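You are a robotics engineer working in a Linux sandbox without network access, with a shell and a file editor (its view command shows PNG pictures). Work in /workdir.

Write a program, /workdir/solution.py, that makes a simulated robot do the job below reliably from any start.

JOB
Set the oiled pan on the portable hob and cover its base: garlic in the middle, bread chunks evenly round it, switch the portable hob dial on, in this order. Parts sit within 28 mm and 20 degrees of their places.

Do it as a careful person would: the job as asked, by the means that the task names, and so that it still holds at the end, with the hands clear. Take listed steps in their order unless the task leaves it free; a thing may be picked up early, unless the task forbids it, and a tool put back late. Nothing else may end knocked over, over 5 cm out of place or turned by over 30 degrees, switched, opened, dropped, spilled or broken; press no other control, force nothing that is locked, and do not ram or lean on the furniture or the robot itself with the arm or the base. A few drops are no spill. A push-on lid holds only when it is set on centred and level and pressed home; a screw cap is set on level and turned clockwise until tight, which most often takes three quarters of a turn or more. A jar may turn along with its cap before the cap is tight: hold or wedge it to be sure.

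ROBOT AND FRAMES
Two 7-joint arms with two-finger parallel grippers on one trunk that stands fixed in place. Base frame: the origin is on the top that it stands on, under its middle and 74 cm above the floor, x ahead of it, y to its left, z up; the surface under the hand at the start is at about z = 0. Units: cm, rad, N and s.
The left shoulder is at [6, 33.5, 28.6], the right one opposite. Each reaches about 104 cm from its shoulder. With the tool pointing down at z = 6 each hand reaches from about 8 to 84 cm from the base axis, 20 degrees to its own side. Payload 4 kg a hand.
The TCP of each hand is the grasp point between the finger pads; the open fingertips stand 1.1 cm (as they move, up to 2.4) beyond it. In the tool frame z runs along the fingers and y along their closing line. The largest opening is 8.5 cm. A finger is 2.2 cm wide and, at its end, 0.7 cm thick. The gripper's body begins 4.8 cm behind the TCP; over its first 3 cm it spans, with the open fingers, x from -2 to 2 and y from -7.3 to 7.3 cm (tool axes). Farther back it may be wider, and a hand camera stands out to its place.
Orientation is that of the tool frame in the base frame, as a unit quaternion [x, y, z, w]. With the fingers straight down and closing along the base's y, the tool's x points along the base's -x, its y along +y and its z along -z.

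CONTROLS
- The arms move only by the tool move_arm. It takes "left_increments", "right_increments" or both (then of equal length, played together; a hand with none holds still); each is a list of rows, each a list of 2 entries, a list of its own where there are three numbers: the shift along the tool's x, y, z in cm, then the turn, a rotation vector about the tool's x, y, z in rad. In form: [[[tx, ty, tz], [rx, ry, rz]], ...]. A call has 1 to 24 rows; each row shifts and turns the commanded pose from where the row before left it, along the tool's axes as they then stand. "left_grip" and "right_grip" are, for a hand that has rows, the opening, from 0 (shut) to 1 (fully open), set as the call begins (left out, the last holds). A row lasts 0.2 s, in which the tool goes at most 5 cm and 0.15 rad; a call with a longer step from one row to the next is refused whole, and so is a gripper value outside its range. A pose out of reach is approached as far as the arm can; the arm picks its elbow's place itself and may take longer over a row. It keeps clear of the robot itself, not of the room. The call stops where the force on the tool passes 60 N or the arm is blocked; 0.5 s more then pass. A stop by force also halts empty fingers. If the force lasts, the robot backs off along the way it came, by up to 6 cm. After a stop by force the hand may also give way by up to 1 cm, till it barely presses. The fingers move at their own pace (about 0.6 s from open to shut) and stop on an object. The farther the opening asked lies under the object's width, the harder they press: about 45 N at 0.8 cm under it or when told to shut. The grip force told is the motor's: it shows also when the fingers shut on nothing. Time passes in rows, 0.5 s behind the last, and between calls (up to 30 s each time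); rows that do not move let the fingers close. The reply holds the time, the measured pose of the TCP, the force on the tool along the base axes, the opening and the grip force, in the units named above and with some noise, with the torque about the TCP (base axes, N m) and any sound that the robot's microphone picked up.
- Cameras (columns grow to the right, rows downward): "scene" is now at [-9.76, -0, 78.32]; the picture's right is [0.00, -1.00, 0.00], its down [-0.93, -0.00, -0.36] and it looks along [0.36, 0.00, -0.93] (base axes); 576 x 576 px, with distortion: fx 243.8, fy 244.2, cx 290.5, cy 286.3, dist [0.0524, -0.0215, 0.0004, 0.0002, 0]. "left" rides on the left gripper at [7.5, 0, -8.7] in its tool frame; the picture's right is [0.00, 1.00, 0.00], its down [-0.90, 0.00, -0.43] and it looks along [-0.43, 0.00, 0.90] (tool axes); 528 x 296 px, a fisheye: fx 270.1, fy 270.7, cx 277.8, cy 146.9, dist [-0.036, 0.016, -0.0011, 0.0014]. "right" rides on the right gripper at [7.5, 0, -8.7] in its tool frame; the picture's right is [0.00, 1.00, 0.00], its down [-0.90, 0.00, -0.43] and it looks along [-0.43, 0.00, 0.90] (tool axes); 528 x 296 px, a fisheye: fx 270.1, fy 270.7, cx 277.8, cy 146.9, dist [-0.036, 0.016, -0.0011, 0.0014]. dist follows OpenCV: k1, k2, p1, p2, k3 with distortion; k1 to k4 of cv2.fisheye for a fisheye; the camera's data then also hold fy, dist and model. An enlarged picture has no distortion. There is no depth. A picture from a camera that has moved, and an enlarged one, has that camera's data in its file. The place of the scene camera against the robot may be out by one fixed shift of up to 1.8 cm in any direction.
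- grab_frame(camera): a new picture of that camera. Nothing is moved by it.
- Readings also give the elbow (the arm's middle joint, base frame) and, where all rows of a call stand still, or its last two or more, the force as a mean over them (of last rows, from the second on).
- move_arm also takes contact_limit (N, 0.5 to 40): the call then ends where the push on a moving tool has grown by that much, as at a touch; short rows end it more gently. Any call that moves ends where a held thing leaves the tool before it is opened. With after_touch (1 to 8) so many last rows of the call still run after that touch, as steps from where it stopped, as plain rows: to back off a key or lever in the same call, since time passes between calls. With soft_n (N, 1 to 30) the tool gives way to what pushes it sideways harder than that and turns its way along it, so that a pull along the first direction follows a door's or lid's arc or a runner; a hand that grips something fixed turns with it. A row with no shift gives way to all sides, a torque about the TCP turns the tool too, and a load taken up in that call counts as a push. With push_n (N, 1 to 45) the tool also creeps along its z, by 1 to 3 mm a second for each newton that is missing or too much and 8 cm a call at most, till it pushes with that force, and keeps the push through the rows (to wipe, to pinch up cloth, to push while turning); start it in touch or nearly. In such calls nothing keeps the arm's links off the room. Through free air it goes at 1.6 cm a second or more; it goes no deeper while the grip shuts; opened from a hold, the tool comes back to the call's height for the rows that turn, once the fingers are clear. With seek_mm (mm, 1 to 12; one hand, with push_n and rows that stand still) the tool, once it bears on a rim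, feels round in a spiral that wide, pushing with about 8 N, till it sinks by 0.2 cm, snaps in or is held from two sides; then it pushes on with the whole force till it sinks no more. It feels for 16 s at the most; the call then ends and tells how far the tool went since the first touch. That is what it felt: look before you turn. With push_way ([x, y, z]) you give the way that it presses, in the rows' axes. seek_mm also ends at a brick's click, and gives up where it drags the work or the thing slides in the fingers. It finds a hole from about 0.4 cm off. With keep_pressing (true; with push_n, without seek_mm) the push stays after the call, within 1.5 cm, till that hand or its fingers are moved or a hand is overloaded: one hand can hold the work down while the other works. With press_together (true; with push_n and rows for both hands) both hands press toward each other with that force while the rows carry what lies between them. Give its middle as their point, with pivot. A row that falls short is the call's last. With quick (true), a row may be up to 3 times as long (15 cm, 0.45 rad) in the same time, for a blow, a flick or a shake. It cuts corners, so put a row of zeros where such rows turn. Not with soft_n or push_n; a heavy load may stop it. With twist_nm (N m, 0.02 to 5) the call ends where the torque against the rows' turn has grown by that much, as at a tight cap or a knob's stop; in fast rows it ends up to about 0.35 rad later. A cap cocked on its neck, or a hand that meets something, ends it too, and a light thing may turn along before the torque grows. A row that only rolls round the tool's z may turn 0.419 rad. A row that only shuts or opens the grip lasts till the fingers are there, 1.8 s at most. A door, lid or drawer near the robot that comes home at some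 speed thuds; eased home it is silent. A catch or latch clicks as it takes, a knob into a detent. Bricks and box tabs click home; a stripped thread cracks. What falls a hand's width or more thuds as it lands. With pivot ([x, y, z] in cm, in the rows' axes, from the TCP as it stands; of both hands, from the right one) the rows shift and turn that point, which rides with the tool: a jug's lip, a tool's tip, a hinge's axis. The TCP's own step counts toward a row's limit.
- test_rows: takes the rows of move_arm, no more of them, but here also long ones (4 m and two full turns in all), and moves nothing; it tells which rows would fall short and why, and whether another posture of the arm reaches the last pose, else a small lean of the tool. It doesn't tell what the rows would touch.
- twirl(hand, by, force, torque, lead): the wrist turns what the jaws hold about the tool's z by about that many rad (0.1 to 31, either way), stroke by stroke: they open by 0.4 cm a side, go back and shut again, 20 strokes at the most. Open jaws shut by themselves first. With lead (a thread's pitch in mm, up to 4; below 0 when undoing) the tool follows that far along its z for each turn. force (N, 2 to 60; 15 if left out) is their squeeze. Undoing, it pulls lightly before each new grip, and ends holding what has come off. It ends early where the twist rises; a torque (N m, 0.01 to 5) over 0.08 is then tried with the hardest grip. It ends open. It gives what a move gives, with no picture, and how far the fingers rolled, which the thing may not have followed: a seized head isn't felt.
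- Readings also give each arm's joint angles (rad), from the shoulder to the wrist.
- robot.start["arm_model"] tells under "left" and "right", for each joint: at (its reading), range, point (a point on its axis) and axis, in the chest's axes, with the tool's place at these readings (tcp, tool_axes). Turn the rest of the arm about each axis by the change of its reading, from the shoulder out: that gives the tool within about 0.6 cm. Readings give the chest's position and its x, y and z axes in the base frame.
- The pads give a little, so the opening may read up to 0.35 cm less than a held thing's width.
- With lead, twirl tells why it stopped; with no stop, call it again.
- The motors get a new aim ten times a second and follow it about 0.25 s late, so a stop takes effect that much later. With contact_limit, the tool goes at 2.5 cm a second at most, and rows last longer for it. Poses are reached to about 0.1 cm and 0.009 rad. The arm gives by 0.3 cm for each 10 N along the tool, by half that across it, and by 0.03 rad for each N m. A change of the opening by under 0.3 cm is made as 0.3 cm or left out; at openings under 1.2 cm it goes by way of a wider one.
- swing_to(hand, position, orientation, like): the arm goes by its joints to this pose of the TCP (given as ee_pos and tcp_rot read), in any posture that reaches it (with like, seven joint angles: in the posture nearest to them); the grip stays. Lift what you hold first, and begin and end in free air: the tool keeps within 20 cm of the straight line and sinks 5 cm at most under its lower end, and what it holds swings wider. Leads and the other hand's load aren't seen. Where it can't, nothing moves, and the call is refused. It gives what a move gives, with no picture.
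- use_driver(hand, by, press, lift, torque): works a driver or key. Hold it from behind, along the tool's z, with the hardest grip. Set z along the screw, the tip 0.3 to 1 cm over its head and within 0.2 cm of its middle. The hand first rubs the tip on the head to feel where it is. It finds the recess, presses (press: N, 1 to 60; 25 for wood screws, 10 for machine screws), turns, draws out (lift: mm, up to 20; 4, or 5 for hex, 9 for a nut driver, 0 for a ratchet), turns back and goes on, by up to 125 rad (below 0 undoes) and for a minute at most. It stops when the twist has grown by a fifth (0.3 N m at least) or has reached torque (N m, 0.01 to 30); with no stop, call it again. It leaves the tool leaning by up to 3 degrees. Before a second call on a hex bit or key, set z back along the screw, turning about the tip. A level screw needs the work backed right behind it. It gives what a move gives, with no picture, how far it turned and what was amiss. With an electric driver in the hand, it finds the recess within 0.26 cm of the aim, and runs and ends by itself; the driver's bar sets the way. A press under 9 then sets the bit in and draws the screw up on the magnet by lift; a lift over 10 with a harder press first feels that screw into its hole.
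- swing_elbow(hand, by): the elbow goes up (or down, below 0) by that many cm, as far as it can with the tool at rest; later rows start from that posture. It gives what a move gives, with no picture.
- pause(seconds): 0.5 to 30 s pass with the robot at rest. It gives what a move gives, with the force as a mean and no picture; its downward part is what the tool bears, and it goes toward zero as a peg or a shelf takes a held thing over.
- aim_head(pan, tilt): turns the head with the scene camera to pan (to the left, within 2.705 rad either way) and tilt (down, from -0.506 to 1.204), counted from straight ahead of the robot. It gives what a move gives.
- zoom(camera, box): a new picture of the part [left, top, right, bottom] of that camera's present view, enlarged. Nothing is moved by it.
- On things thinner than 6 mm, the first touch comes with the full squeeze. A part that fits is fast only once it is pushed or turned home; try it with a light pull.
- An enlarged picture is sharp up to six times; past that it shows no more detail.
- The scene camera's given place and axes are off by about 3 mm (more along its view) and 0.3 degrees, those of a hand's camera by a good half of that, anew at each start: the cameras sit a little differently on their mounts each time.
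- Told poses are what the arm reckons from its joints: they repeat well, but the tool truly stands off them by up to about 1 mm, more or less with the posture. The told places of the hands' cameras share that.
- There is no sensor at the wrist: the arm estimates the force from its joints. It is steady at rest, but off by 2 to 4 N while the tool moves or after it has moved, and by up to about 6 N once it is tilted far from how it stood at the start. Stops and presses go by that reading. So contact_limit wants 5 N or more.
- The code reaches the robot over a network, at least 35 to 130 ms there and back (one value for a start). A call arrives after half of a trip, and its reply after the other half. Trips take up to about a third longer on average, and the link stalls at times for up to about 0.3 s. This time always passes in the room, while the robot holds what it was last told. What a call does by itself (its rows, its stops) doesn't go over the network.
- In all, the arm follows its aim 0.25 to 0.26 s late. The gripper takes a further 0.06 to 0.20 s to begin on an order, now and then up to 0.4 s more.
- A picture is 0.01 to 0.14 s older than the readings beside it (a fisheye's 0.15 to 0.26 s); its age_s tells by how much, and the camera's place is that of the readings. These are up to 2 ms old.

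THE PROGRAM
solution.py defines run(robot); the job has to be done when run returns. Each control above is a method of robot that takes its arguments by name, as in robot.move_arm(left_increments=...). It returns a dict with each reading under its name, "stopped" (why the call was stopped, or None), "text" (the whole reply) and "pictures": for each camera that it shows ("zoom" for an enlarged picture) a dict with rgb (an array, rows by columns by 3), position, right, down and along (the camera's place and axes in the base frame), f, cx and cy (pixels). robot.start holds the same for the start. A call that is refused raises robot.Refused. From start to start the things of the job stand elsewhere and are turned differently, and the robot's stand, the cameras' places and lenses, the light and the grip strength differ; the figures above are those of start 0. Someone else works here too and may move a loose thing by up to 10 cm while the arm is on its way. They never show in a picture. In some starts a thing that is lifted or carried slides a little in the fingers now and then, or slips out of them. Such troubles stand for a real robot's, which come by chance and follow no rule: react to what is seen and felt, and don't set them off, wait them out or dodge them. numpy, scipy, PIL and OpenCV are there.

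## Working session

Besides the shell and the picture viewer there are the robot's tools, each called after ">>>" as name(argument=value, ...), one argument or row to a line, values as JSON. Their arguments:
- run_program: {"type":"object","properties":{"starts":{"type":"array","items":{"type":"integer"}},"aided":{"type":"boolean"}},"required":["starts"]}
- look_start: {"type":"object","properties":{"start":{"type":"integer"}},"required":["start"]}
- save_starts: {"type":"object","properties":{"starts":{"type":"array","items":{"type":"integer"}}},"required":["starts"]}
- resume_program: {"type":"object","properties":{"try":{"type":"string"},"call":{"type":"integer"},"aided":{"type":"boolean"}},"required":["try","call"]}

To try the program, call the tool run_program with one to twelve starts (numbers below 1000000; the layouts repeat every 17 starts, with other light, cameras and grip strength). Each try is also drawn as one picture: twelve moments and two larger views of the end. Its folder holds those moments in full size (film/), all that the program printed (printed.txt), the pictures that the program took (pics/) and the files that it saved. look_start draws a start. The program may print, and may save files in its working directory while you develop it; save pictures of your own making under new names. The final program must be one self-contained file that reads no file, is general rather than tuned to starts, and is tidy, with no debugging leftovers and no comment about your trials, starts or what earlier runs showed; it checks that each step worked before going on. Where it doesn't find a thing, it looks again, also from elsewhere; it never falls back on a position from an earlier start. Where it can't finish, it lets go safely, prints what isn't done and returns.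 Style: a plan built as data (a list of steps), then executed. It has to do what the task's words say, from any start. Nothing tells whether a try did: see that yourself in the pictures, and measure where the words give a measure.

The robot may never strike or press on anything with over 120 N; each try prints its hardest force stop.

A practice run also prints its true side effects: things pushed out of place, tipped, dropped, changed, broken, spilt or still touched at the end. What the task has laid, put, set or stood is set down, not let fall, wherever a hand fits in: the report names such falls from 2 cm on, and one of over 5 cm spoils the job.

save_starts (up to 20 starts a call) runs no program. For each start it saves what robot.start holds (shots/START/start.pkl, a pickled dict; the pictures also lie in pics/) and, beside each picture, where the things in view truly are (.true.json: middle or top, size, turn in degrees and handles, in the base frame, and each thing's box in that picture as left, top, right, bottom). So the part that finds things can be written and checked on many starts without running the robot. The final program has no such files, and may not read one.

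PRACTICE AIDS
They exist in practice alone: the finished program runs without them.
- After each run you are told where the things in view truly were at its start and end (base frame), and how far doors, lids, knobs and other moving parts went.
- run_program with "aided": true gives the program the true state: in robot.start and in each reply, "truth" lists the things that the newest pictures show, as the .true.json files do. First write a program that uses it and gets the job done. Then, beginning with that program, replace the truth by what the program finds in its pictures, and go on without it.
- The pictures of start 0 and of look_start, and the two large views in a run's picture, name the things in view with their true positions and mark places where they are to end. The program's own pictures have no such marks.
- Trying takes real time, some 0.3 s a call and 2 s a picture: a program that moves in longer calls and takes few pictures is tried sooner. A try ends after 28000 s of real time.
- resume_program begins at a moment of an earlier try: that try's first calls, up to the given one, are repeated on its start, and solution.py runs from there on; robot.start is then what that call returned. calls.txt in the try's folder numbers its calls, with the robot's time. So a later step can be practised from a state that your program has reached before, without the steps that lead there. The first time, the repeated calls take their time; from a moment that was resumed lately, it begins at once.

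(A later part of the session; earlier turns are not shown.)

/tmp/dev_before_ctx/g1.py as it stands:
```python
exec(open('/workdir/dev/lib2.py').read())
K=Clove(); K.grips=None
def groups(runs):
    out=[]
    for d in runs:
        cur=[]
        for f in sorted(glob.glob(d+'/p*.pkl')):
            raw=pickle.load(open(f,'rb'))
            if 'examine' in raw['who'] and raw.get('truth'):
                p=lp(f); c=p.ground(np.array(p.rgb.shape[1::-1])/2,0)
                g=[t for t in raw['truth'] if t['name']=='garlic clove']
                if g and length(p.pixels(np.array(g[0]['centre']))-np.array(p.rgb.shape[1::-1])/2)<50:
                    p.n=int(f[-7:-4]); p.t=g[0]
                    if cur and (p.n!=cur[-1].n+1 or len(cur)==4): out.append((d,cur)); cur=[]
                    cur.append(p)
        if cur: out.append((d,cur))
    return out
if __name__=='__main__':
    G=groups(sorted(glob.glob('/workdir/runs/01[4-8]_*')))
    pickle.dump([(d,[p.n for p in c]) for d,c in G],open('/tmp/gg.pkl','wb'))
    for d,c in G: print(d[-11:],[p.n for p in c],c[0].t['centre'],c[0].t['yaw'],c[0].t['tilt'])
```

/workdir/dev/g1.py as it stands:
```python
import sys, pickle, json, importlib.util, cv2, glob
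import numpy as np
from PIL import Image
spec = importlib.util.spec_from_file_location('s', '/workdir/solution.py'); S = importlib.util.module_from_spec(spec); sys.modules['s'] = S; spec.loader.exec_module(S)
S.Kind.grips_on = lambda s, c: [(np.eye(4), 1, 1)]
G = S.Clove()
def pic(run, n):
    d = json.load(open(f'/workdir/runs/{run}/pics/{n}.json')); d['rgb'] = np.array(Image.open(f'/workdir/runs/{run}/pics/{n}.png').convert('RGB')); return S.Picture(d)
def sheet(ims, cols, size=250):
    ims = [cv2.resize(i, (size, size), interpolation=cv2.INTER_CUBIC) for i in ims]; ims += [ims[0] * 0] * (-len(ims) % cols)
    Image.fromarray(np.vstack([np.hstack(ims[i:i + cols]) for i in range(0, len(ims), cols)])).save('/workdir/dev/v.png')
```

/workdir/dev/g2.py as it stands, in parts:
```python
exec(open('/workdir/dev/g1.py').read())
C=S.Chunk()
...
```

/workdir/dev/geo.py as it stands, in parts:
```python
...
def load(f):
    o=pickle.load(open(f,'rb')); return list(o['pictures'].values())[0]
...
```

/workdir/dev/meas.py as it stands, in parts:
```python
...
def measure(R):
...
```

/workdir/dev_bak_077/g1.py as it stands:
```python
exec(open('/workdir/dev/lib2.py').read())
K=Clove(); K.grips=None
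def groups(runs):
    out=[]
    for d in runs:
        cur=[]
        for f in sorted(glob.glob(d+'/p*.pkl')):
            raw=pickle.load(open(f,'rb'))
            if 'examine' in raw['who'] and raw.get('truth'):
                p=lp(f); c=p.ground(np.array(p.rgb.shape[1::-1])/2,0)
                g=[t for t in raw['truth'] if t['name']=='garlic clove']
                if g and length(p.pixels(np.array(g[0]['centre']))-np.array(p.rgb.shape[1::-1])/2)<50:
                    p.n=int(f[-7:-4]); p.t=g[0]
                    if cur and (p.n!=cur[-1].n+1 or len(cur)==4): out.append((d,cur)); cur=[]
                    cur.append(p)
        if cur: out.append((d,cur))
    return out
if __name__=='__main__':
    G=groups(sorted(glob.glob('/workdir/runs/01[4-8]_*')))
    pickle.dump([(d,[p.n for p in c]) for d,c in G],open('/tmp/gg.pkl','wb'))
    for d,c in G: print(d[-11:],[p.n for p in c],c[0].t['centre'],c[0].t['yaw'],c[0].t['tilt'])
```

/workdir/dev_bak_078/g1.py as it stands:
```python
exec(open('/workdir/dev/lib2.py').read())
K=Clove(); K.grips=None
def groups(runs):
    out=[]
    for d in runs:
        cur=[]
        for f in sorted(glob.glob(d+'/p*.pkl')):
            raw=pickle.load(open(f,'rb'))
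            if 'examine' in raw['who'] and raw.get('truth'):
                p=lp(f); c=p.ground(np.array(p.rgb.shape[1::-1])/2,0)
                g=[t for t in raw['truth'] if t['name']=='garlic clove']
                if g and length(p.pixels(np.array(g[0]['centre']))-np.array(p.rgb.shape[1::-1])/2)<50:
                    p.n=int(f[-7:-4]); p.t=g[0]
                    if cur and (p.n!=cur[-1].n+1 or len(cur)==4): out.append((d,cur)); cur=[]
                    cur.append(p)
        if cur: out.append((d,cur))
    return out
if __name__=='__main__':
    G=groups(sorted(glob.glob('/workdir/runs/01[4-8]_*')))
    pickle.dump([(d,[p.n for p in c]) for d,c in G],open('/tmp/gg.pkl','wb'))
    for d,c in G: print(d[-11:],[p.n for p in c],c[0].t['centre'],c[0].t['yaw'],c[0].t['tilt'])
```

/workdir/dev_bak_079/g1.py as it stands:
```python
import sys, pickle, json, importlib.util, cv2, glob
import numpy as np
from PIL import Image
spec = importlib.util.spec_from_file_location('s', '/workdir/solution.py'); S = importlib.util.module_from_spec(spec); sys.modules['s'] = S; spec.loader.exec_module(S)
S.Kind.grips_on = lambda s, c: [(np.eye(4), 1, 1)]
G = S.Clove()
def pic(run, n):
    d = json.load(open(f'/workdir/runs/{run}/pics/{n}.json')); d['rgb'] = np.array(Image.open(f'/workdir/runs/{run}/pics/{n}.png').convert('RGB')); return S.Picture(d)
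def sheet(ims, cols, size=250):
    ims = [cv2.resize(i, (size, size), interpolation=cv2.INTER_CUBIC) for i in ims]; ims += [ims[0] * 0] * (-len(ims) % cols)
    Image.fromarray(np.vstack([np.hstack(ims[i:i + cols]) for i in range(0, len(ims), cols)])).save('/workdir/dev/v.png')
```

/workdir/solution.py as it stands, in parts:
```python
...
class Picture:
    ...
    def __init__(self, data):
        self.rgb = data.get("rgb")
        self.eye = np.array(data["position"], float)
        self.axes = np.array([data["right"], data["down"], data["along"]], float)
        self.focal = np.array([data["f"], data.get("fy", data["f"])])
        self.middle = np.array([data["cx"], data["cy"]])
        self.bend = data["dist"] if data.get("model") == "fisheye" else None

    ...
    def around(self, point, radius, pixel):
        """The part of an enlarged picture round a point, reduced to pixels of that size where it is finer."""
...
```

>>> run_program(
  starts=[1074,1075,1076,1077,1078,1079,1080,1081,1082,1083,1084,1085],
)

```text
start 1074: the program ran to its end; ended at 1916 s after 966 calls; force stops 0; side effects: none; picture: runs/080_start1074/film.png
truly, at the start (base frame, cm): oiled pan middle [34.5, 46.7, 3.3], turned -133.0 degrees; garlic clove middle [23.1, -1.2, 0.8], turned 176.0 degrees; bread chunk middle [39.8, -30.7, 1.5], turned -115.0 degrees; bread chunk middle [24.1, -22.1, 3.1], turned 164.0 degrees; bread chunk middle [35.3, -7.5, 3.1], turned -6.0 degrees; bread chunk middle [49.6, -8.0, 2.0], turned 6.0 degrees; bread chunk middle [34.9, -22.8, 3.1], turned -4.0 degrees; bread chunk middle [19.1, -9.7, 1.5], turned -107.0 degrees; bread chunk middle [42.8, -14.9, 3.1], turned 91.0 degrees; bread chunk middle [32.1, -29.5,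 1.5], turned -66.0 degrees; portable hob dial middle [23.8, 6.9, 6.3], turned to 0.0 degrees (shut 0.0, open 90.0); leaflet middle [62.4, -16.6, 13.3], turned -90.0 degrees; bread board middle [35.0, -15.1, 0.8], turned -90.0 degrees
truly, at the end (base frame, cm): oiled pan middle [35.7, 19.0, 8.5], turned -150.0 degrees; garlic clove middle [39.0, 13.5, 6.6], turned -91.0 degrees; bread chunk middle [34.5, 18.2, 7.2], turned 135.0 degrees; bread chunk middle [39.2, 19.3, 7.2], turned 92.0 degrees; bread chunk middle [43.7, 18.0, 7.2], turned 43.0 degrees; bread chunk middle [43.2, 8.8, 7.2], turned -45.0 degrees; bread chunk middle [33.6, 13.7, 7.2], turned 179.0 degrees; bread chunk middle [44.5, 13.5, 7.2], turned -6.0 degrees; bread chunk middle [34.5, 9.3, 7.2], turned -131.0 degrees; bread chunk middle [38.8, 7.9, 7.2], turned -96.0 degrees; portable hob dial middle [23.8, 6.9, 6.3], turned to 90.0 degrees (shut 0.0, open 90.0); bread board middle [35.0, -15.1, 0.8], turned -90.0 degrees
truly, parts that move: portable hob dial turns from 0 (shut) to 90 (open) degrees: 0 at the start, 0 to 90 on the way, 90 at the end
lay a garlic clove in place 0: the garlic clove has slipped
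lay a bread chunk in place 5: the bread chunk has slipped
lay a bread chunk in place 5: the bread chunk has slipped
Done: the pan is on the hob with its base covered, and the hob is on.

start 1075: the program ran to its end; ended at 965 s after 521 calls; force stops 0; side effects: none; picture: runs/080_start1075/film.png
truly, at the start (base frame, cm): oiled pan middle [38.0, 36.0, 3.3], turned 60.0 degrees; garlic clove middle [21.0, -17.0, 0.9], turned 97.0 degrees; bread chunk middle [37.9, -7.2, 3.1], turned -143.0 degrees; bread chunk middle [23.8, -36.4, 1.5], turned 83.0 degrees; bread chunk middle [33.5, -36.5, 1.5], turned -89.0 degrees; bread chunk middle [40.8, -35.8, 1.5], turned -124.0 degrees; bread chunk middle [36.5, -26.2, 3.1], turned -9.0 degrees; bread chunk middle [31.5, -18.2, 3.1], turned -38.0 degrees; bread chunk middle [44.9, -19.1, 3.1], turned 86.0 degrees; bread chunk middle [26.2, -7.2, 3.1], turned 169.0 degrees; portable hob dial middle [23.8, 1.9, 6.3], turned to 0.0 degrees (shut 0.0, open 90.0); leaflet middle [62.5, -26.0, 13.3], turned -91.0 degrees; bread board middle [37.2, -18.6, 0.8], turned -94.0 degrees
truly, at the end (base frame, cm): oiled pan middle [35.6, 13.6, 8.5], turned -150.0 degrees; garlic clove middle [38.9, 8.1, 6.6], turned -90.0 degrees; bread chunk middle [43.2, 3.6, 7.2], turned -46.0 degrees; bread chunk middle [34.5, 12.8, 7.2], turned 139.0 degrees; bread chunk middle [33.4, 8.1, 7.2], turned 175.0 degrees; bread chunk middle [38.8, 2.4, 7.2], turned -96.0 degrees; bread chunk middle [39.0, 13.7, 7.2], turned 89.0 degrees; bread chunk middle [44.4, 8.1, 7.2], turned -3.0 degrees; bread chunk middle [43.5, 12.5, 7.2], turned 46.0 degrees; bread chunk middle [34.3, 3.7, 7.2], turned -137.0 degrees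; portable hob dial middle [23.8, 1.9, 6.3], turned to 90.0 degrees (shut 0.0, open 90.0); bread board middle [37.2, -18.6, 0.8], turned -94.0 degrees
truly, parts that move: portable hob dial turns from 0 (shut) to 90 (open) degrees: 0 at the start, 0 to 90 on the way, 90 at the end
Done: the pan is on the hob with its base covered, and the hob is on.

start 1076: the program ran to its end; ended at 1233 s after 685 calls; force stops 0; side effects: none; picture: runs/080_start1076/film.png
truly, at the start (base frame, cm): oiled pan middle [44.5, 51.3, 3.3], turned 154.0 degrees; garlic clove middle [19.2, -17.9, 0.9], turned 115.0 degrees; bread chunk middle [29.5, -21.4, 3.1], turned 65.0 degrees; bread chunk middle [35.9, -29.4, 1.5], turned -58.0 degrees; bread chunk middle [37.0, -7.3, 3.1], turned -7.0 degrees; bread chunk middle [27.7, -31.7, 1.5], turned 78.0 degrees; bread chunk middle [36.4, -22.5, 3.1], turned -6.0 degrees; bread chunk middle [44.5, -7.1, 3.1], turned -38.0 degrees; bread chunk middle [17.7, -11.9, 1.5], turned 5.0 degrees; bread chunk middle [48.3, -29.5, 1.5], turned 27.0 degrees; portable hob dial middle [23.8, 6.9, 6.3], turned to 0.0 degrees (shut 0.0, open 90.0); leaflet middle [62.4, -16.6, 13.3], turned -90.0 degrees; bread board middle [36.6, -14.9, 0.8], turned -91.0 degrees
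truly, at the end (base frame, cm): oiled pan middle [35.4, 18.7, 8.5], turned -150.0 degrees; garlic clove middle [38.6, 13.1, 6.6], turned -90.0 degrees; bread chunk middle [38.7, 18.9, 7.2], turned 89.0 degrees; bread chunk middle [38.6, 8.2, 7.2], turned -94.0 degrees; bread chunk middle [43.3, 17.6, 7.2], turned 46.0 degrees; bread chunk middle [42.8, 8.4, 7.2], turned -46.0 degrees; bread chunk middle [34.2, 9.0, 7.2], turned -132.0 degrees; bread chunk middle [34.5, 18.0, 7.2], turned 138.0 degrees; bread chunk middle [44.3, 12.9, 7.2], turned 3.0 degrees; bread chunk middle [33.1, 13.5, 7.2], turned -180.0 degrees; portable hob dial middle [23.8, 6.9, 6.3], turned to 90.0 degrees (shut 0.0, open 90.0); bread board middle [36.6, -14.9, 0.8], turned -91.0 degrees
truly, parts that move: portable hob dial turns from 0 (shut) to 90 (open) degrees: 0 at the start, 0 to 90 on the way, 90 at the end
lay a bread chunk in place 7: the bread chunk has slipped
lay a bread chunk in place 8: the right arm ended 3.0 cm and 0.00 rad short (stopped in row 3 (right hand): the held thing left the tool; the commanded pose is now the measured one)
Done: the pan is on the hob with its base covered, and the hob is on.

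start 1077: the program ran to its end; ended at 903 s after 497 calls; force stops 0; side effects: none; picture: runs/080_start1077/film.png
truly, at the start (base frame, cm): oiled pan middle [41.7, 39.6, 3.3], turned 94.0 degrees; garlic clove middle [30.0, -24.3, 2.5], turned 152.0 degrees; bread chunk middle [47.5, -23.9, 3.1], turned -44.0 degrees; bread chunk middle [30.3, -39.8, 3.1], turned -164.0 degrees; bread chunk middle [37.1, -21.7, 3.1], turned -5.0 degrees; bread chunk middle [28.1, -31.2, 3.1], turned -69.0 degrees; bread chunk middle [28.8, -46.7, 1.5], turned 16.0 degrees; bread chunk middle [42.0, -45.5, 1.5], turned 101.0 degrees; bread chunk middle [17.8, -37.1, 1.5], turned 135.0 degrees; bread chunk middle [19.2, -28.0, 1.5], turned -48.0 degrees; portable hob dial middle [23.8, -8.1, 6.3], turned to 0.0 degrees (shut 0.0, open 90.0); leaflet middle [62.4, -31.6, 13.3], turned -90.0 degrees; bread board middle [37.0, -29.3, 0.8], turned -89.0 degrees
truly, at the end (base frame, cm): oiled pan middle [35.8, 3.4, 8.5], turned -149.0 degrees; garlic clove middle [39.3, -2.1, 6.6], turned -90.0 degrees; bread chunk middle [43.9, 2.3, 7.2], turned 44.0 degrees; bread chunk middle [45.0, -2.2, 7.2], turned -5.0 degrees; bread chunk middle [39.2, -7.6, 7.2], turned -86.0 degrees; bread chunk middle [33.9, -1.9, 7.2], turned 179.0 degrees; bread chunk middle [39.5, 3.4, 7.2], turned 90.0 degrees; bread chunk middle [35.1, 2.8, 7.2], turned 134.0 degrees; bread chunk middle [34.6, -6.2, 7.2], turned -133.0 degrees; bread chunk middle [43.5, -6.7, 7.2], turned -45.0 degrees; portable hob dial middle [23.8, -8.1, 6.3], turned to 90.0 degrees (shut 0.0, open 90.0); bread board middle [37.0, -29.3, 0.8], turned -89.0 degrees
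truly, parts that move: portable hob dial turns from 0 (shut) to 90 (open) degrees: 0 at the start, 0 to 90 on the way, 90 at the end
set the pan on the hob: the left arm ended 23.9 cm and 2.02 rad short (stopped in row 8 (left hand): the held thing left the tool; the commanded pose is now the measured one)
Done: the pan is on the hob with its base covered, and the hob is on.

start 1078: the program ran to its end; ended at 1541 s after 819 calls; force stops 0; side effects: none; picture: runs/080_start1078/film.png
truly, at the start (base frame, cm): oiled pan middle [36.1, 42.5, 3.3], turned -120.0 degrees; garlic clove middle [46.5, -7.2, 2.5], turned 12.0 degrees; bread chunk middle [22.0, -34.4, 1.5], turned -118.0 degrees; bread chunk middle [33.6, -29.6, 3.1], turned 4.0 degrees; bread chunk middle [32.0, -37.4, 1.5], turned -154.0 degrees; bread chunk middle [19.6, -6.8, 1.5], turned -172.0 degrees; bread chunk middle [18.8, -26.3, 1.5], turned -64.0 degrees; bread chunk middle [42.6, -36.2, 1.5], turned -168.0 degrees; bread chunk middle [43.5, -18.9, 3.1], turned 94.0 degrees; bread chunk middle [47.4, -26.6, 3.1], turned 108.0 degrees; portable hob dial middle [23.8, 1.9, 6.3], turned to 0.0 degrees (shut 0.0, open 90.0); leaflet middle [62.4, -21.6, 13.3], turned -90.0 degrees; bread board middle [35.7, -19.5, 0.8], turned -87.0 degrees
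truly, at the end (base frame, cm): oiled pan middle [35.4, 14.2, 8.5], turned -149.0 degrees; garlic clove middle [38.9, 8.7, 6.6], turned -88.0 degrees; bread chunk middle [44.3, 8.9, 7.2], turned -3.0 degrees; bread chunk middle [43.2, 4.1, 7.2], turned -42.0 degrees; bread chunk middle [38.9, 3.2, 7.2], turned -90.0 degrees; bread chunk middle [34.2, 4.4, 7.2], turned -131.0 degrees; bread chunk middle [33.1, 8.7, 7.2], turned 178.0 degrees; bread chunk middle [38.6, 14.5, 7.2], turned 93.0 degrees; bread chunk middle [34.2, 13.3, 7.2], turned 140.0 degrees; bread chunk middle [43.2, 13.3, 7.2], turned 52.0 degrees; portable hob dial middle [23.8, 1.9, 6.3], turned to 90.0 degrees (shut 0.0, open 90.0); bread board middle [35.7, -19.5, 0.8], turned -87.0 degrees
truly, parts that move: portable hob dial turns from 0 (shut) to 90 (open) degrees: 0 at the start, 0 to 90 on the way, 90 at the end
lay a garlic clove in place 0: a garlic clove is not where it was seen
lay a garlic clove in place 0: a garlic clove is not where it was seen
lay a bread chunk in place 1: the right arm ended 15.7 cm and 0.02 rad short (stopped in row 10 (right hand): the held thing left the tool; the commanded pose is now the measured one)
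lay a bread chunk in place 5: the right arm ended 1.1 cm and 0.01 rad short (stopped in row 3 (right hand): the force on the tool changed by as much as was asked; the commanded pose now lies on the row's line, as far along as the tool got)
lay a bread chunk in place 7: the right arm ended 2.0 cm and 0.00 rad short (stopped in row 5 (right hand): the held thing left the tool; the commanded pose is now the measured one)
Done: the pan is on the hob with its base covered, and the hob is on.

start 1079: the program ran to its end; ended at 1334 s after 698 calls; force stops 0; side effects: none; picture: runs/080_start1079/film.png
truly, at the start (base frame, cm): oiled pan middle [39.0, 43.8, 3.3], turned 49.0 degrees; garlic clove middle [21.6, -24.3, 0.9], turned 50.0 degrees; bread chunk middle [24.1, -9.3, 3.1], turned -58.0 degrees; bread chunk middle [37.9, -29.2, 1.5], turned 22.0 degrees; bread chunk middle [35.3, -7.5, 3.1], turned -6.0 degrees; bread chunk middle [20.3, -17.0, 1.5], turned 100.0 degrees; bread chunk middle [32.3, -31.3, 1.5], turned 32.0 degrees; bread chunk middle [50.8, -8.5, 1.2], turned -167.0 degrees; bread chunk middle [42.8, -14.9, 3.1], turned 91.0 degrees; bread chunk middle [18.9, 0.7, 1.5], turned 83.0 degrees; portable hob dial middle [23.8, 6.9, 6.3], turned to 0.0 degrees (shut 0.0, open 90.0); leaflet middle [62.4, -16.6, 13.3], turned -90.0 degrees; bread board middle [35.0, -15.1, 0.8], turned -90.0 degrees
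truly, at the end (base frame, cm): oiled pan middle [35.6, 19.1, 8.5], turned -153.0 degrees; garlic clove middle [38.7, 13.6, 6.6], turned -94.0 degrees; bread chunk middle [39.1, 19.1, 7.2], turned 85.0 degrees; bread chunk middle [38.0, 8.0, 7.2], turned -94.0 degrees; bread chunk middle [32.9, 14.0, 7.2], turned 173.0 degrees; bread chunk middle [34.7, 18.5, 7.2], turned 132.0 degrees; bread chunk middle [44.2, 13.0, 7.2], turned -2.0 degrees; bread chunk middle [42.7, 8.5, 7.2], turned -47.0 degrees; bread chunk middle [43.5, 17.2, 7.2], turned 41.0 degrees; bread chunk middle [33.6, 9.6, 7.2], turned -137.0 degrees; portable hob dial middle [23.8, 6.9, 6.3], turned to 90.0 degrees (shut 0.0, open 90.0); bread board middle [35.0, -15.1, 0.8], turned -90.0 degrees
truly, parts that move: portable hob dial turns from 0 (shut) to 90 (open) degrees: 0 at the start, 0 to 90 on the way, 90 at the end
lay a bread chunk in place 3: the fingers found no bread chunk
Done: the pan is on the hob with its base covered, and the hob is on.

start 1080: the program ran to its end; ended at 2273 s after 1224 calls; force stops 0; side effects: none; picture: runs/080_start1080/film.png
truly, at the start (base frame, cm): oiled pan middle [32.4, 30.7, 3.3], turned 64.0 degrees; garlic clove middle [49.2, -31.1, 0.9], turned -118.0 degrees; bread chunk middle [35.2, -27.7, 3.1], turned 90.0 degrees; bread chunk middle [21.9, -8.6, 1.5], turned -80.0 degrees; bread chunk middle [36.5, -12.6, 3.1], turned -8.0 degrees; bread chunk middle [23.0, -33.8, 1.5], turned -26.0 degrees; bread chunk middle [18.4, -22.5, 1.5], turned -40.0 degrees; bread chunk middle [27.8, -26.5, 3.1], turned 89.0 degrees; bread chunk middle [42.0, -37.1, 1.5], turned -65.0 degrees; bread chunk middle [42.8,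 -24.3, 3.1], turned -55.0 degrees; portable hob dial middle [23.8, 1.9, 6.3], turned to 0.0 degrees (shut 0.0, open 90.0); leaflet middle [62.4, -21.6, 13.3], turned -90.0 degrees; bread board middle [36.0, -20.2, 0.8], turned -92.0 degrees
truly, at the end (base frame, cm): oiled pan middle [35.3, 13.7, 8.5], turned -150.0 degrees; garlic clove middle [38.6, 8.1, 6.6], turned -91.0 degrees; bread chunk middle [43.0, 3.6, 7.2], turned -50.0 degrees; bread chunk middle [33.7, 4.0, 7.2], turned -133.0 degrees; bread chunk middle [43.2, 12.5, 7.2], turned 44.0 degrees; bread chunk middle [34.1, 12.8, 7.2], turned 136.0 degrees; bread chunk middle [44.1, 8.7, 7.2], turned 0.0 degrees; bread chunk middle [32.9, 8.4, 7.2], turned -179.0 degrees; bread chunk middle [38.6, 13.7, 7.2], turned 91.0 degrees; bread chunk middle [38.4, 2.6, 7.2], turned -92.0 degrees; portable hob dial middle [23.8, 1.9, 6.3], turned to 90.0 degrees (shut 0.0, open 90.0); bread board middle [36.0, -20.2, 0.8], turned -92.0 degrees
truly, parts that move: portable hob dial turns from 0 (shut) to 90 (open) degrees: 0 at the start, 0 to 90 on the way, 90 at the end
lay a bread chunk in place 2: the bread chunk has slipped
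lay a bread chunk in place 4: the fingers found no bread chunk
lay a bread chunk in place 6: the bread chunk has slipped
lay a bread chunk in place 7: the bread chunk has slipped
check the pan's base: the bread chunk has slipped
check the pan's base: the bread chunk has slipped
check the pan's base: the right arm ended 1.3 cm and 0.01 rad short (stopped in row 11 (right hand): the held thing left the tool; the commanded pose is now the measured one)
Done: the pan is on the hob with its base covered, and the hob is on.

start 1081: the program ran to its end; ended at 1507 s after 783 calls; force stops 0; side effects: none; picture: runs/080_start1081/film.png
truly, at the start (base frame, cm): oiled pan middle [45.1, 36.2, 3.3], turned 161.0 degrees; garlic clove middle [28.1, -39.7, 2.5], turned -85.0 degrees; bread chunk middle [21.4, -42.8, 1.5], turned 12.0 degrees; bread chunk middle [32.4, -47.7, 1.5], turned -125.0 degrees; bread chunk middle [36.8, -23.0, 3.1], turned -7.0 degrees; bread chunk middle [33.7, -31.2, 3.1], turned 127.0 degrees; bread chunk middle [36.1, -38.2, 3.1], turned -5.0 degrees; bread chunk middle [46.6, -16.6, 1.5], turned 166.0 degrees; bread chunk middle [44.1, -30.6, 3.1], turned 89.0 degrees; bread chunk middle [28.6, -18.8, 3.1], turned -148.0 degrees; portable hob dial middle [23.8, -8.1, 6.3], turned to 0.0 degrees (shut 0.0, open 90.0); leaflet middle [62.4, -32.4, 13.3], turned -90.0 degrees; bread board middle [36.3, -30.6, 0.8], turned -91.0 degrees
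truly, at the end (base frame, cm): oiled pan middle [35.0, 4.0, 8.5], turned -150.0 degrees; garlic clove middle [38.4, -1.5, 6.6], turned -86.0 degrees; bread chunk middle [43.4, -1.6, 7.2], turned 2.0 degrees; bread chunk middle [32.8, -1.4, 7.2], turned 177.0 degrees; bread chunk middle [38.1, -7.1, 7.2], turned -92.0 degrees; bread chunk middle [38.4, 3.9, 7.2], turned 88.0 degrees; bread chunk middle [33.4, -5.6, 7.2], turned -135.0 degrees; bread chunk middle [42.7, -6.1, 7.2], turned -45.0 degrees; bread chunk middle [42.8, 2.8, 7.2], turned 49.0 degrees; bread chunk middle [34.1, 3.2, 7.2], turned 137.0 degrees; portable hob dial middle [23.8, -8.1, 6.3], turned to 90.0 degrees (shut 0.0, open 90.0); bread board middle [36.3, -30.7, 0.8], turned -91.0 degrees
truly, parts that move: portable hob dial turns from 0 (shut) to 90 (open) degrees: 0 at the start, 0 to 90 on the way, 90 at the end
lay a bread chunk in place 1: the bread chunk has slipped
lay a bread chunk in place 7: the right arm ended 2.4 cm and 2.11 rad short (stopped in row 12 (right hand): the held thing left the tool; the commanded pose is now the measured one)
lay a bread chunk in place 8: the bread chunk has slipped
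Done: the pan is on the hob with its base covered, and the hob is on.

start 1082: the program ran to its end; ended at 859 s after 488 calls; force stops 0; side effects: none; picture: runs/080_start1082/film.png
truly, at the start (base frame, cm): oiled pan middle [32.6, 42.5, 3.3], turned -38.0 degrees; garlic clove middle [42.8, -31.8, 2.5], turned -88.0 degrees; bread chunk middle [28.1, -37.3, 1.5], turned -49.0 degrees; bread chunk middle [19.2, -23.9, 1.5], turned 166.0 degrees; bread chunk middle [35.3, -12.5, 3.1], turned -6.0 degrees; bread chunk middle [46.3, -12.2, 3.1], turned 118.0 degrees; bread chunk middle [34.9, -27.7, 3.1], turned -4.0 degrees; bread chunk middle [27.2, -23.6, 3.1], turned 92.0 degrees; bread chunk middle [42.8, -19.9, 3.1], turned 91.0 degrees; bread chunk middle [20.4, -32.1, 1.5], turned 158.0 degrees; portable hob dial middle [23.8, 1.9, 6.3], turned to 0.0 degrees (shut 0.0, open 90.0); leaflet middle [62.6, -17.9, 13.3], turned -90.0 degrees; bread board middle [35.0, -20.1, 0.8], turned -90.0 degrees
truly, at the end (base frame, cm): oiled pan middle [36.1, 13.7, 8.5], turned -153.0 degrees; garlic clove middle [39.1, 8.0, 6.6], turned -92.0 degrees; bread chunk middle [38.6, 2.6, 7.2], turned -94.0 degrees; bread chunk middle [33.5, 8.7, 7.2], turned -179.0 degrees; bread chunk middle [34.2, 4.0, 7.2], turned -139.0 degrees; bread chunk middle [34.9, 13.0, 7.2], turned 134.0 degrees; bread chunk middle [43.1, 3.2, 7.2], turned -46.0 degrees; bread chunk middle [39.6, 13.2, 7.2], turned 83.0 degrees; bread chunk middle [43.9, 12.2, 7.2], turned 40.0 degrees; bread chunk middle [44.6, 7.5, 7.2], turned -2.0 degrees; portable hob dial middle [23.8, 1.9, 6.3], turned to 90.0 degrees (shut 0.0, open 90.0); bread board middle [35.0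, -20.1, 0.8], turned -90.0 degrees
truly, parts that move: portable hob dial turns from 0 (shut) to 90 (open) degrees: 0 at the start, 0 to 90 on the way, 90 at the end
lay a bread chunk in place 1: the fingers found no bread chunk
Done: the pan is on the hob with its base covered, and the hob is on.

start 1083: the program ran to its end; ended at 904 s after 493 calls; force stops 0; side effects: none; picture: runs/080_start1083/film.png
truly, at the start (base frame, cm): oiled pan middle [40.8, 47.8, 3.3], turned 31.0 degrees; garlic clove middle [42.7, -21.5, 2.5], turned 31.0 degrees; bread chunk middle [30.0, -30.0, 1.5], turned -147.0 degrees; bread chunk middle [44.8, -30.1, 1.5], turned 85.0 degrees; bread chunk middle [36.9, -8.0, 3.1], turned -6.0 degrees; bread chunk middle [18.6, -2.1, 1.5], turned -64.0 degrees; bread chunk middle [18.2, -16.3, 1.5], turned 172.0 degrees; bread chunk middle [48.4, -2.4, 2.5], turned 161.0 degrees; bread chunk middle [44.3, -15.5, 3.1], turned 90.0 degrees; bread chunk middle [28.6, -21.3, 3.1], turned 86.0 degrees; portable hob dial middle [23.8, 6.9, 6.3], turned to 0.0 degrees (shut 0.0, open 90.0); leaflet middle [62.4, -16.6, 13.3], turned -90.0 degrees; bread board middle [36.5, -15.6, 0.8], turned -91.0 degrees
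truly, at the end (base frame, cm): oiled pan middle [35.5, 18.4, 8.5], turned -148.0 degrees; garlic clove middle [39.1, 13.2, 6.6], turned -89.0 degrees; bread chunk middle [34.3, 8.8, 7.2], turned -133.0 degrees; bread chunk middle [39.0, 7.6, 7.2], turned -84.0 degrees; bread chunk middle [34.5, 17.5, 7.2], turned 137.0 degrees; bread chunk middle [33.9, 13.0, 7.2], turned 177.0 degrees; bread chunk middle [39.0, 18.6, 7.2], turned 92.0 degrees; bread chunk middle [43.4, 8.4, 7.2], turned -42.0 degrees; bread chunk middle [43.5, 17.5, 7.2], turned 47.0 degrees; bread chunk middle [44.5, 13.1, 7.2], turned 1.0 degrees; portable hob dial middle [23.8, 6.9, 6.3], turned to 90.0 degrees (shut 0.0, open 90.0); bread board middle [36.5, -15.6, 0.8], turned -91.0 degrees
truly, parts that move: portable hob dial turns from 0 (shut) to 90 (open) degrees: 0 at the start, 0 to 90 on the way, 90 at the end
Done: the pan is on the hob with its base covered, and the hob is on.

start 1084: the program ran to its end; ended at 1320 s after 687 calls; force stops 0; side effects: none; picture: runs/080_start1084/film.png
truly, at the start (base frame, cm): oiled pan middle [37.6, 40.6, 3.3], turned -142.0 degrees; garlic clove middle [14.2, -5.8, 0.9], turned -72.0 degrees; bread chunk middle [20.6, -15.4, 3.1], turned -178.0 degrees; bread chunk middle [23.4, -37.0, 1.5], turned -10.0 degrees; bread chunk middle [12.7, -22.8, 1.5], turned -176.0 degrees; bread chunk middle [27.4, -18.3, 3.1], turned 21.0 degrees; bread chunk middle [30.3, -25.9, 3.1], turned -8.0 degrees; bread chunk middle [42.2, -7.7, 3.1], turned -170.0 degrees; bread chunk middle [37.3, -36.6, 1.5], turned 117.0 degrees; bread chunk middle [40.4, -25.2, 3.1], turned -148.0 degrees; portable hob dial middle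 [18.8, 1.9, 6.3], turned to 0.0 degrees (shut 0.0, open 90.0); leaflet middle [57.0, -27.0, 13.3], turned -88.0 degrees; bread board middle [30.8, -18.2, 0.8], turned -93.0 degrees
truly, at the end (base frame, cm): oiled pan middle [30.3, 14.0, 8.5], turned -150.0 degrees; garlic clove middle [33.5, 8.5, 6.6], turned -90.0 degrees; bread chunk middle [38.2, 12.6, 7.2], turned 45.0 degrees; bread chunk middle [29.1, 13.1, 7.2], turned 137.0 degrees; bread chunk middle [28.7, 4.4, 7.2], turned -136.0 degrees; bread chunk middle [33.4, 3.0, 7.2], turned -89.0 degrees; bread chunk middle [27.9, 8.7, 7.2], turned -179.0 degrees; bread chunk middle [37.6, 4.0, 7.2], turned -42.0 degrees; bread chunk middle [33.7, 14.1, 7.2], turned 88.0 degrees; bread chunk middle [39.1, 8.5, 7.2], turned 1.0 degrees; portable hob dial middle [18.8, 1.9, 6.3], turned to 90.0 degrees (shut 0.0, open 90.0); bread board middle [30.8, -18.2, 0.8], turned -93.0 degrees
truly, parts that move: portable hob dial turns from 0 (shut) to 90 (open) degrees: 0 at the start, 0 to 90 on the way, 90 at the end
lay a bread chunk in place 3: the fingers found no bread chunk
lay a bread chunk in place 6: the bread chunk has slipped
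Done: the pan is on the hob with its base covered, and the hob is on.

start 1085: the program ran to its end; ended at 1369 s after 767 calls; force stops 0; side effects: none; picture: runs/080_start1085/film.png
truly, at the start (base frame, cm): oiled pan middle [38.4, 39.0, 3.3], turned -125.0 degrees; garlic clove middle [47.4, -27.6, 2.5], turned -170.0 degrees; bread chunk middle [38.3, -14.4, 3.1], turned -67.0 degrees; bread chunk middle [33.9, -29.2, 3.1], turned -23.0 degrees; bread chunk middle [17.4, -18.4, 1.5], turned -14.0 degrees; bread chunk middle [27.6, -13.8, 3.1], turned -107.0 degrees; bread chunk middle [27.6, -41.7, 1.5], turned -65.0 degrees; bread chunk middle [49.6, -13.8, 2.1], turned 131.0 degrees; bread chunk middle [44.6, -22.5, 3.1], turned 97.0 degrees; bread chunk middle [18.7, -26.3, 1.5], turned 122.0 degrees; portable hob dial middle [23.8, -3.1, 6.3], turned to 0.0 degrees (shut 0.0, open 90.0); leaflet middle [62.8, -28.0, 13.3], turned -90.0 degrees; bread board middle [36.9, -23.5, 0.8], turned -83.0 degrees
truly, at the end (base frame, cm): oiled pan middle [35.7, 9.0, 8.5], turned -147.0 degrees; garlic clove middle [39.6, 3.7, 6.6], turned -89.0 degrees; bread chunk middle [39.5, -1.3, 7.2], turned -91.0 degrees; bread chunk middle [34.4, 3.6, 7.2], turned -177.0 degrees; bread chunk middle [44.4, 3.8, 7.2], turned 4.0 degrees; bread chunk middle [43.7, 8.3, 7.2], turned 50.0 degrees; bread chunk middle [43.8, -0.6, 7.2], turned -43.0 degrees; bread chunk middle [34.8, -0.9, 7.2], turned -129.0 degrees; bread chunk middle [39.3, 8.8, 7.2], turned 89.0 degrees; bread chunk middle [34.9, 8.0, 7.2], turned 137.0 degrees; portable hob dial middle [23.8, -3.1, 6.3], turned to 90.0 degrees (shut 0.0, open 90.0); bread board middle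 [36.9, -23.5, 0.8], turned -83.0 degrees
truly, parts that move: portable hob dial turns from 0 (shut) to 90 (open) degrees: 0 at the start, 0 to 90 on the way, 90 at the end
lay a bread chunk in place 1: the right arm ended 27.2 cm and 0.51 rad short (stopped in row 12 (right hand): the held thing left the tool; the commanded pose is now the measured one)
lay a bread chunk in place 2: the fingers found no bread chunk
lay a bread chunk in place 3: the bread chunk has slipped
Done: the pan is on the hob with its base covered, and the hob is on.
```

```bash
cd /workdir; cat dev/meas.py | cut -c1-260; python - <<'EOF'
exec(open('/workdir/dev/meas.py').read())
measure({
1074:((23.8,6.9),(35.7,19.0,-150),(39.0,13.5,-91),[(34.5,18.2,135),(39.2,19.3,92),(43.7,18.0,43),(43.2,8.8,-45),(33.6,13.7,179),(44.5,13.5,-6),(34.5,9.3,-131),(38.8,7.9,-96)]),
1075:((23.8,1.9),(35.6,13.6,-150),(38.9,8.1,-90),[(43.2,3.6,-46),(34.5,12.8,139),(33.4,8.1,175),(38.8,2.4,-96),(39.0,13.7,89),(44.4,8.1,-3),(43.5,12.5,46),(34.3,3.7,-137)]),
1076:((23.8,6.9),(35.4,18.7,-150),(38.6,13.1,-90),[(38.7,18.9,89),(38.6,8.2,-94),(43.3,17.6,46),(42.8,8.4,-46),(34.2,9.0,-132),(34.5,18.0,138),(44.3,12.9,3),(33.1,13.5,-180)]),
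1077:((23.8,-8.1),(35.8,3.4,-149),(39.3,-2.1,-90),[(43.9,2.3,44),(45.0,-2.2,-5),(39.2,-7.6,-86),(33.9,-1.9,179),(39.5,3.4,90),(35.1,2.8,134),(34.6,-6.2,-133),(43.5,-6.7,-45)]),
1078:((23.8,1.9),(35.4,14.2,-149),(38.9,8.7,-88),[(44.3,8.9,-3),(43.2,4.1,-42),(38.9,3.2,-90),(34.2,4.4,-131),(33.1,8.7,178),(38.6,14.5,93),(34.2,13.3,140),(43.2,13.3,52)]),
1079:((23.8,6.9),(35.6,19.1,-153),(38.7,13.6,-94),[(39.1,19.1,85),(38.0,8.0,-94),(32.9,14.0,173),(34.7,18.5,132),(44.2,13.0,-2),(42.7,8.5,-47),(43.5,17.2,41),(33.6,9.6,-137)]),
1080:((23.8,1.9),(35.3,13.7,-150),(38.6,8.1,-91),[(43.0,3.6,-50),(33.7,4.0,-133),(43.2,12.5,44),(34.1,12.8,136),(44.1,8.7,0),(32.9,8.4,-179),(38.6,13.7,91),(38.4,2.6,-92)]),
1081:((23.8,-8.1),(35.0,4.0,-150),(38.4,-1.5,-86),[(43.4,-1.6,2),(32.8,-1.4,177),(38.1,-7.1,-92),(38.4,3.9,88),(33.4,-5.6,-135),(42.7,-6.1,-45),(42.8,2.8,49),(34.1,3.2,137)]),
1082:((23.8,1.9),(36.1,13.7,-153),(39.1,8.0,-92),[(38.6,2.6,-94),(33.5,8.7,-179),(34.2,4.0,-139),(34.9,13.0,134),(43.1,3.2,-46),(39.6,13.2,83),(43.9,12.2,40),(44.6,7.5,-2)]),
1083:((23.8,6.9),(35.5,18.4,-148),(39.1,13.2,-89),[(34.3,8.8,-133),(39.0,7.6,-84),(34.5,17.5,137),(33.9,13.0,177),(39.0,18.6,92),(43.4,8.4,-42),(43.5,17.5,47),(44.5,13.1,1)]),
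1084:((18.8,1.9),(30.3,14.0,-150),(33.5,8.5,-90),[(38.2,12.6,45),(29.1,13.1,137),(28.7,4.4,-136),(33.4,3.0,-89),(27.9,8.7,-179),(37.6,4.0,-42),(33.7,14.1,88),(39.1,8.5,1)]),
1085:((23.8,-3.1),(35.7,9.0,-147),(39.6,3.7,-89),[(39.5,-1.3,-91),(34.4,3.6,-177),(44.4,3.8,4),(43.7,8.3,50),(43.8,-0.6,-43),(34.8,-0.9,-129),(39.3,8.8,89),(34.9,8.0,137)]),
})
EOF
```

```text
import numpy as np,sys
# start: dial, pan(x,y,yaw), garlic(x,y,yaw), chunks
R={
1029:((23.8,1.9),(35.8,13.7,-149),(39.2,8.2,-90),[(39.2,2.8,-90),(34.5,4.2,-132),(43.7,3.9,-43),(34.9,13.0,136),(33.6,8.6,178),(44.7,8.3,2),(39.5,14.1,88),(43.9,12.5,47)]),
1030:((23.8,-8.1),(35.6,3.7,-150),(38.9,-1.6,-88),[(34.8,3.1,134),(39.1,4.2,89),(33.2,-1.5,-180),(44.4,-1.9,-3),(38.8,-7.2,-91),(43.4,-6.4,-43),(43.4,2.7,47),(34.2,-5.8,-134)]),
1031:((23.8,1.9),(36.3,13.7,-153),(39.4,8.1,-91),[(44.8,7.7,-1),(43.4,3.1,-45),(34.8,4.1,-133),(44.1,12.3,41),(39.1,2.6,-90),(39.5,13.0,83),(35.2,12.7,133),(33.6,8.3,180)]),
1032:((23.8,6.9),(35.5,18.5,-148),(39.0,13.1,-89),[(34.4,8.9,-132),(38.9,7.6,-85),(43.4,17.8,49),(34.6,17.7,138),(38.9,18.6,93),(43.3,8.5,-41),(33.9,13.1,179),(44.4,13.3,0)]),
1033:((18.8,1.9),(30.4,13.7,-148),(34.0,8.3,-88),[(29.6,13.0,138),(38.9,8.3,1),(29.4,4.0,-132),(33.9,13.8,93),(34.0,2.8,-88),(38.6,3.8,-43),(38.6,12.7,46),(28.2,8.2,-176)]),
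1034:((23.8,-3.1),(35.2,9.2,-146),(38.9,4.0,-87),[(33.9,3.6,-175),(38.6,9.5,90),(34.3,8.1,139),(43.2,8.7,53),(44.4,4.3,4),(34.6,-0.8,-131),(43.5,-0.5,-39),(39.2,-1.5,-88)]),
1035:((23.8,1.9),(35.4,13.6,-150),(38.9,7.9,-90),[(34.4,12.8,137),(33.8,3.9,-132),(38.4,2.4,-93),(44.0,8.0,-4),(38.7,13.6,92),(42.7,3.2,-43),(43.2,12.4,46),(33.0,8.1,179)]),
1036:((23.8,1.9),(36.0,14.0,-152),(39.0,8.6,-94),[(33.2,8.7,-179),(39.2,14.0,86),(34.7,13.2,134),(44.6,8.1,0),(34.0,4.4,-135),(43.0,3.5,-47),(43.5,12.6,48),(38.6,2.7,-94)]),
1037:((18.8,-3.1),(30.9,9.4,-151),(34.3,3.8,-92),[(38.4,-0.8,-47),(33.8,-1.9,-97),(30.2,8.7,134),(34.4,8.8,90),(39.6,3.5,-1),(38.8,7.9,41),(29.2,-0.1,-140),(28.6,4.1,174)]),
1038:((23.8,1.9),(35.5,14.2,-149),(38.7,8.8,-91),[(43.0,4.2,-49),(38.7,3.9,-88),(43.4,13.3,47),(33.3,9.1,179),(38.9,14.4,92),(34.3,4.6,-134),(34.5,13.4,136),(44.4,8.7,2)]),
1039:((23.8,1.9),(36.2,13.8,-151),(39.5,8.3,-90),[(39.2,2.5,-93),(35.6,13.1,134),(40.0,13.7,89),(44.4,12.3,45),(34.1,8.6,176),(34.7,4.1,-134),(45.2,7.9,5),(43.7,3.3,-47)]),
1040:((23.8,6.9),(35.4,19.5,-152),(38.6,14.1,-93),[(38.3,8.4,-92),(33.7,9.9,-135),(34.5,18.5,133),(44.1,13.6,-3),(33.0,14.3,-179),(39.0,19.6,85),(43.4,18.0,44),(42.6,9.2,-46)]),
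1041:((23.8,1.9),(35.8,13.7,-149),(39.2,8.3,-90),[(43.5,3.5,-43),(39.1,2.7,-86),(39.3,14.0,89),(35.0,13.2,138),(44.6,8.1,1),(33.6,8.5,-180),(43.7,12.7,47),(34.6,4.0,-130)]),
1042:((23.8,6.9),(35.8,18.6,-150),(39.1,13.2,-90),[(34.8,8.6,-127),(44.8,13.1,-3),(34.9,17.7,136),(33.8,13.3,-178),(39.1,7.6,-92),(43.7,17.5,47),(39.3,18.1,91),(43.4,8.4,-43)]),
1043:((23.8,-8.1),(35.7,3.6,-150),(39.1,-1.8,-91),[(43.6,2.6,44),(33.4,-1.5,176),(35.0,3.0,133),(44.7,-1.9,0),(39.2,3.9,91),(38.9,-7.3,-89),(43.3,-6.4,-45),(34.3,-5.8,-132)]),
1044:((23.8,1.9),(37.7,13.5,-157),(40.4,7.9,-98),[(34.7,8.6,167),(45.7,6.8,-7),(39.4,2.0,-100),(44.0,2.6,-53),(35.1,4.3,-141),(41.3,13.2,81),(36.7,12.8,130),(45.6,11.1,42)]),
1045:((23.8,6.9),(35.3,19.1,-151),(38.8,13.5,-88),[(44.3,13.5,-3),(38.5,8.1,-90),(33.7,12.9,-172),(34.5,8.8,-132),(38.8,19.0,89),(43.2,8.8,-43),(43.2,17.9,47),(33.9,17.5,139)]),
}
h=lambda a:np.array([np.cos(np.radians(a)),np.sin(np.radians(a))]); w=lambda a:abs((a+180)%360-180); n=np.linalg.norm
def measure(R):
  for s,(d,p,g,C) in R.items():
    ring=np.add(d,(15,6.5)); c=p[:2]-6.4*h(p[2]-90); out=f'{s} pan {n(c-ring):.1f} cm {w(p[2]+150):.0f} deg'
    for name,o,t in (('from pan',c,p[2]+150),('from hob',ring,0)):
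        e=[(n(g[:2]-o),w(g[2]+90-t))]; ks=set()
        for q in C:
            k=round((np.degrees(np.arctan2(*(q[:2]-o)[::-1]))-t)/45)%8; ks.add(k); e.append((n(q[:2]-o-5.8*h(45*k+t)),w(q[2]-45*k-t)))
        out+=f' | {name}: {max(x[0] for x in e):.1f} cm {max(x[1] for x in e):.0f} deg, {len(ks)} places'
    print(out)
if __name__=='__main__': measure(R)
1029 pan 0.3 cm 1 deg | from pan: 0.8 cm 3 deg, 8 places | from hob: 1.0 cm 3 deg, 8 places
1030 pan 0.2 cm 0 deg | from pan: 0.8 cm 3 deg, 8 places | from hob: 0.9 cm 3 deg, 8 places
1031 pan 0.6 cm 3 deg | from pan: 0.8 cm 5 deg, 8 places | from hob: 1.4 cm 7 deg, 8 places
1032 pan 0.3 cm 2 deg | from pan: 0.8 cm 3 deg, 8 places | from hob: 0.9 cm 5 deg, 8 places
1033 pan 0.1 cm 2 deg | from pan: 0.9 cm 2 deg, 8 places | from hob: 0.9 cm 4 deg, 8 places
1034 pan 0.5 cm 4 deg | from pan: 0.9 cm 4 deg, 8 places | from hob: 1.2 cm 8 deg, 8 places
1035 pan 0.4 cm 0 deg | from pan: 0.8 cm 4 deg, 8 places | from hob: 1.1 cm 4 deg, 8 places
1036 pan 0.2 cm 2 deg | from pan: 0.8 cm 5 deg, 8 places | from hob: 0.8 cm 4 deg, 8 places
1037 pan 0.5 cm 1 deg | from pan: 0.9 cm 6 deg, 8 places | from hob: 1.3 cm 7 deg, 8 places
1038 pan 0.3 cm 1 deg | from pan: 1.0 cm 5 deg, 8 places | from hob: 1.3 cm 4 deg, 8 places
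1039 pan 0.5 cm 1 deg | from pan: 0.9 cm 6 deg, 8 places | from hob: 1.5 cm 5 deg, 8 places
1040 pan 0.6 cm 2 deg | from pan: 0.8 cm 3 deg, 8 places | from hob: 1.2 cm 5 deg, 8 places
1041 pan 0.3 cm 1 deg | from pan: 1.0 cm 4 deg, 8 places | from hob: 1.0 cm 5 deg, 8 places
1042 pan 0.4 cm 0 deg | from pan: 0.8 cm 8 deg, 8 places | from hob: 1.2 cm 8 deg, 8 places
1043 pan 0.4 cm 0 deg | from pan: 0.9 cm 4 deg, 8 places | from hob: 0.8 cm 4 deg, 8 places
1044 pan 1.6 cm 7 deg | from pan: 0.8 cm 6 deg, 8 places | from hob: 2.9 cm 42 deg, 7 places
1045 pan 0.4 cm 1 deg | from pan: 1.3 cm 9 deg, 8 places | from hob: 0.9 cm 8 deg, 8 places
1074 pan 0.1 cm 0 deg | from pan: 0.8 cm 6 deg, 8 places | from hob: 0.9 cm 6 deg, 8 places
1075 pan 0.3 cm 0 deg | from pan: 0.7 cm 6 deg, 8 places | from hob: 0.8 cm 6 deg, 8 places
1076 pan 0.3 cm 0 deg | from pan: 0.8 cm 4 deg, 8 places | from hob: 0.9 cm 4 deg, 8 places
1077 pan 0.6 cm 1 deg | from pan: 0.9 cm 6 deg, 8 places | from hob: 1.2 cm 5 deg, 8 places
1078 pan 0.3 cm 1 deg | from pan: 0.7 cm 6 deg, 8 places | from hob: 0.9 cm 7 deg, 8 places
1079 pan 0.3 cm 3 deg | from pan: 0.8 cm 4 deg, 8 places | from hob: 1.1 cm 7 deg, 8 places
1080 pan 0.4 cm 0 deg | from pan: 0.7 cm 5 deg, 8 places | from hob: 1.0 cm 5 deg, 8 places
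1081 pan 0.6 cm 0 deg | from pan: 0.7 cm 4 deg, 8 places | from hob: 1.3 cm 4 deg, 8 places
1082 pan 0.5 cm 3 deg | from pan: 0.7 cm 4 deg, 8 places | from hob: 1.3 cm 7 deg, 8 places
1083 pan 0.4 cm 2 deg | from pan: 0.8 cm 5 deg, 8 places | from hob: 1.0 cm 6 deg, 8 places
1084 pan 0.3 cm 0 deg | from pan: 0.7 cm 3 deg, 8 places | from hob: 1.0 cm 3 deg, 8 places
1085 pan 0.5 cm 3 deg | from pan: 1.0 cm 4 deg, 8 places | from hob: 1.4 cm 6 deg, 8 places
```

```bash
cd /workdir && cmp solution.py runs/080_start1085/solution.py && echo "solution.py is the file that was run"; grep -nE "open\(|pickle|truth|np\.load|imwrite|\.save\(|/workdir|TODO|debug|start [0-9]|10[0-9][0-9]\b" solution.py; grep -n "print(" solution.py; python -m pyflakes solution.py 2>&1 | head -3; for d in runs/080_start*; do f=$d/printed.txt; echo "$d food-lost $(grep -E 'has slipped|held thing left' $f | grep -vc 'set the pan') pan-lost $(grep -c 'set the pan.*held thing' $f) empty $(grep -c 'found no' $f) touch $(grep -c 'force on the tool changed' $f) unseen $(grep -c 'not where' $f)"; done; rm -f dev/v.png; python - <<'EOF'
exec(open('/workdir/dev/g1.py').read())
C={1074:(39,13.5),1075:(38.9,8.1),1076:(38.6,13.1),1077:(39.3,-2.1),1078:(38.9,8.7),1079:(38.7,13.6),1080:(38.6,8.1),1081:(38.4,-1.5),1082:(39.1,8),1083:(39.1,13.2),1084:(33.5,8.5),1085:(39.6,3.7)}
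ims=[]
for s,c in C.items():
    R=f'080_start{s}'; P=np.array([*c,6.6])
    for f in sorted(glob.glob(f'runs/{R}/pics/*_zoom.json'),key=lambda f:-int(f.split('/')[-1].split('_')[0])):
        d=json.load(open(f))
        if d['f']<500 and np.hypot(*(np.array(d['position'][:2])-c))<7:
            im=np.ascontiguousarray(cv2.resize(pic(R,f.split('/')[-1][:-5]).around(P,11,.01).rgb,(300,300))); cv2.putText(im,f"{s} #{f.split('/')[-1].split('_')[0]}",(4,18),0,.55,(0,255,255),2); ims.append(im); break
sheet(ims,4,300)
EOF
```

```text
solution.py is the file that was run
1872:            print(f"{title}: {trouble}")
1880:            print("Not done:", "; ".join(title for title, *_ in PLAN[number:]))
1882:    print("Done: the pan is on the hob with its base covered, and the hob is on.")
python3.13: No module named pyflakes
runs/080_start1074 food-lost 3 pan-lost 0 empty 0 touch 0 unseen 0
runs/080_start1075 food-lost 0 pan-lost 0 empty 0 touch 0 unseen 0
runs/080_start1076 food-lost 2 pan-lost 0 empty 0 touch 0 unseen 0
runs/080_start1077 food-lost 0 pan-lost 1 empty 0 touch 0 unseen 0
runs/080_start1078 food-lost 2 pan-lost 0 empty 0 touch 1 unseen 2
runs/080_start1079 food-lost 0 pan-lost 0 empty 1 touch 0 unseen 0
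runs/080_start1080 food-lost 6 pan-lost 0 empty 1 touch 0 unseen 0
runs/080_start1081 food-lost 3 pan-lost 0 empty 0 touch 0 unseen 0
runs/080_start1082 food-lost 0 pan-lost 0 empty 1 touch 0 unseen 0
runs/080_start1083 food-lost 0 pan-lost 0 empty 0 touch 0 unseen 0
runs/080_start1084 food-lost 1 pan-lost 0 empty 1 touch 0 unseen 0
runs/080_start1085 food-lost 2 pan-lost 0 empty 1 touch 0 unseen 0
```

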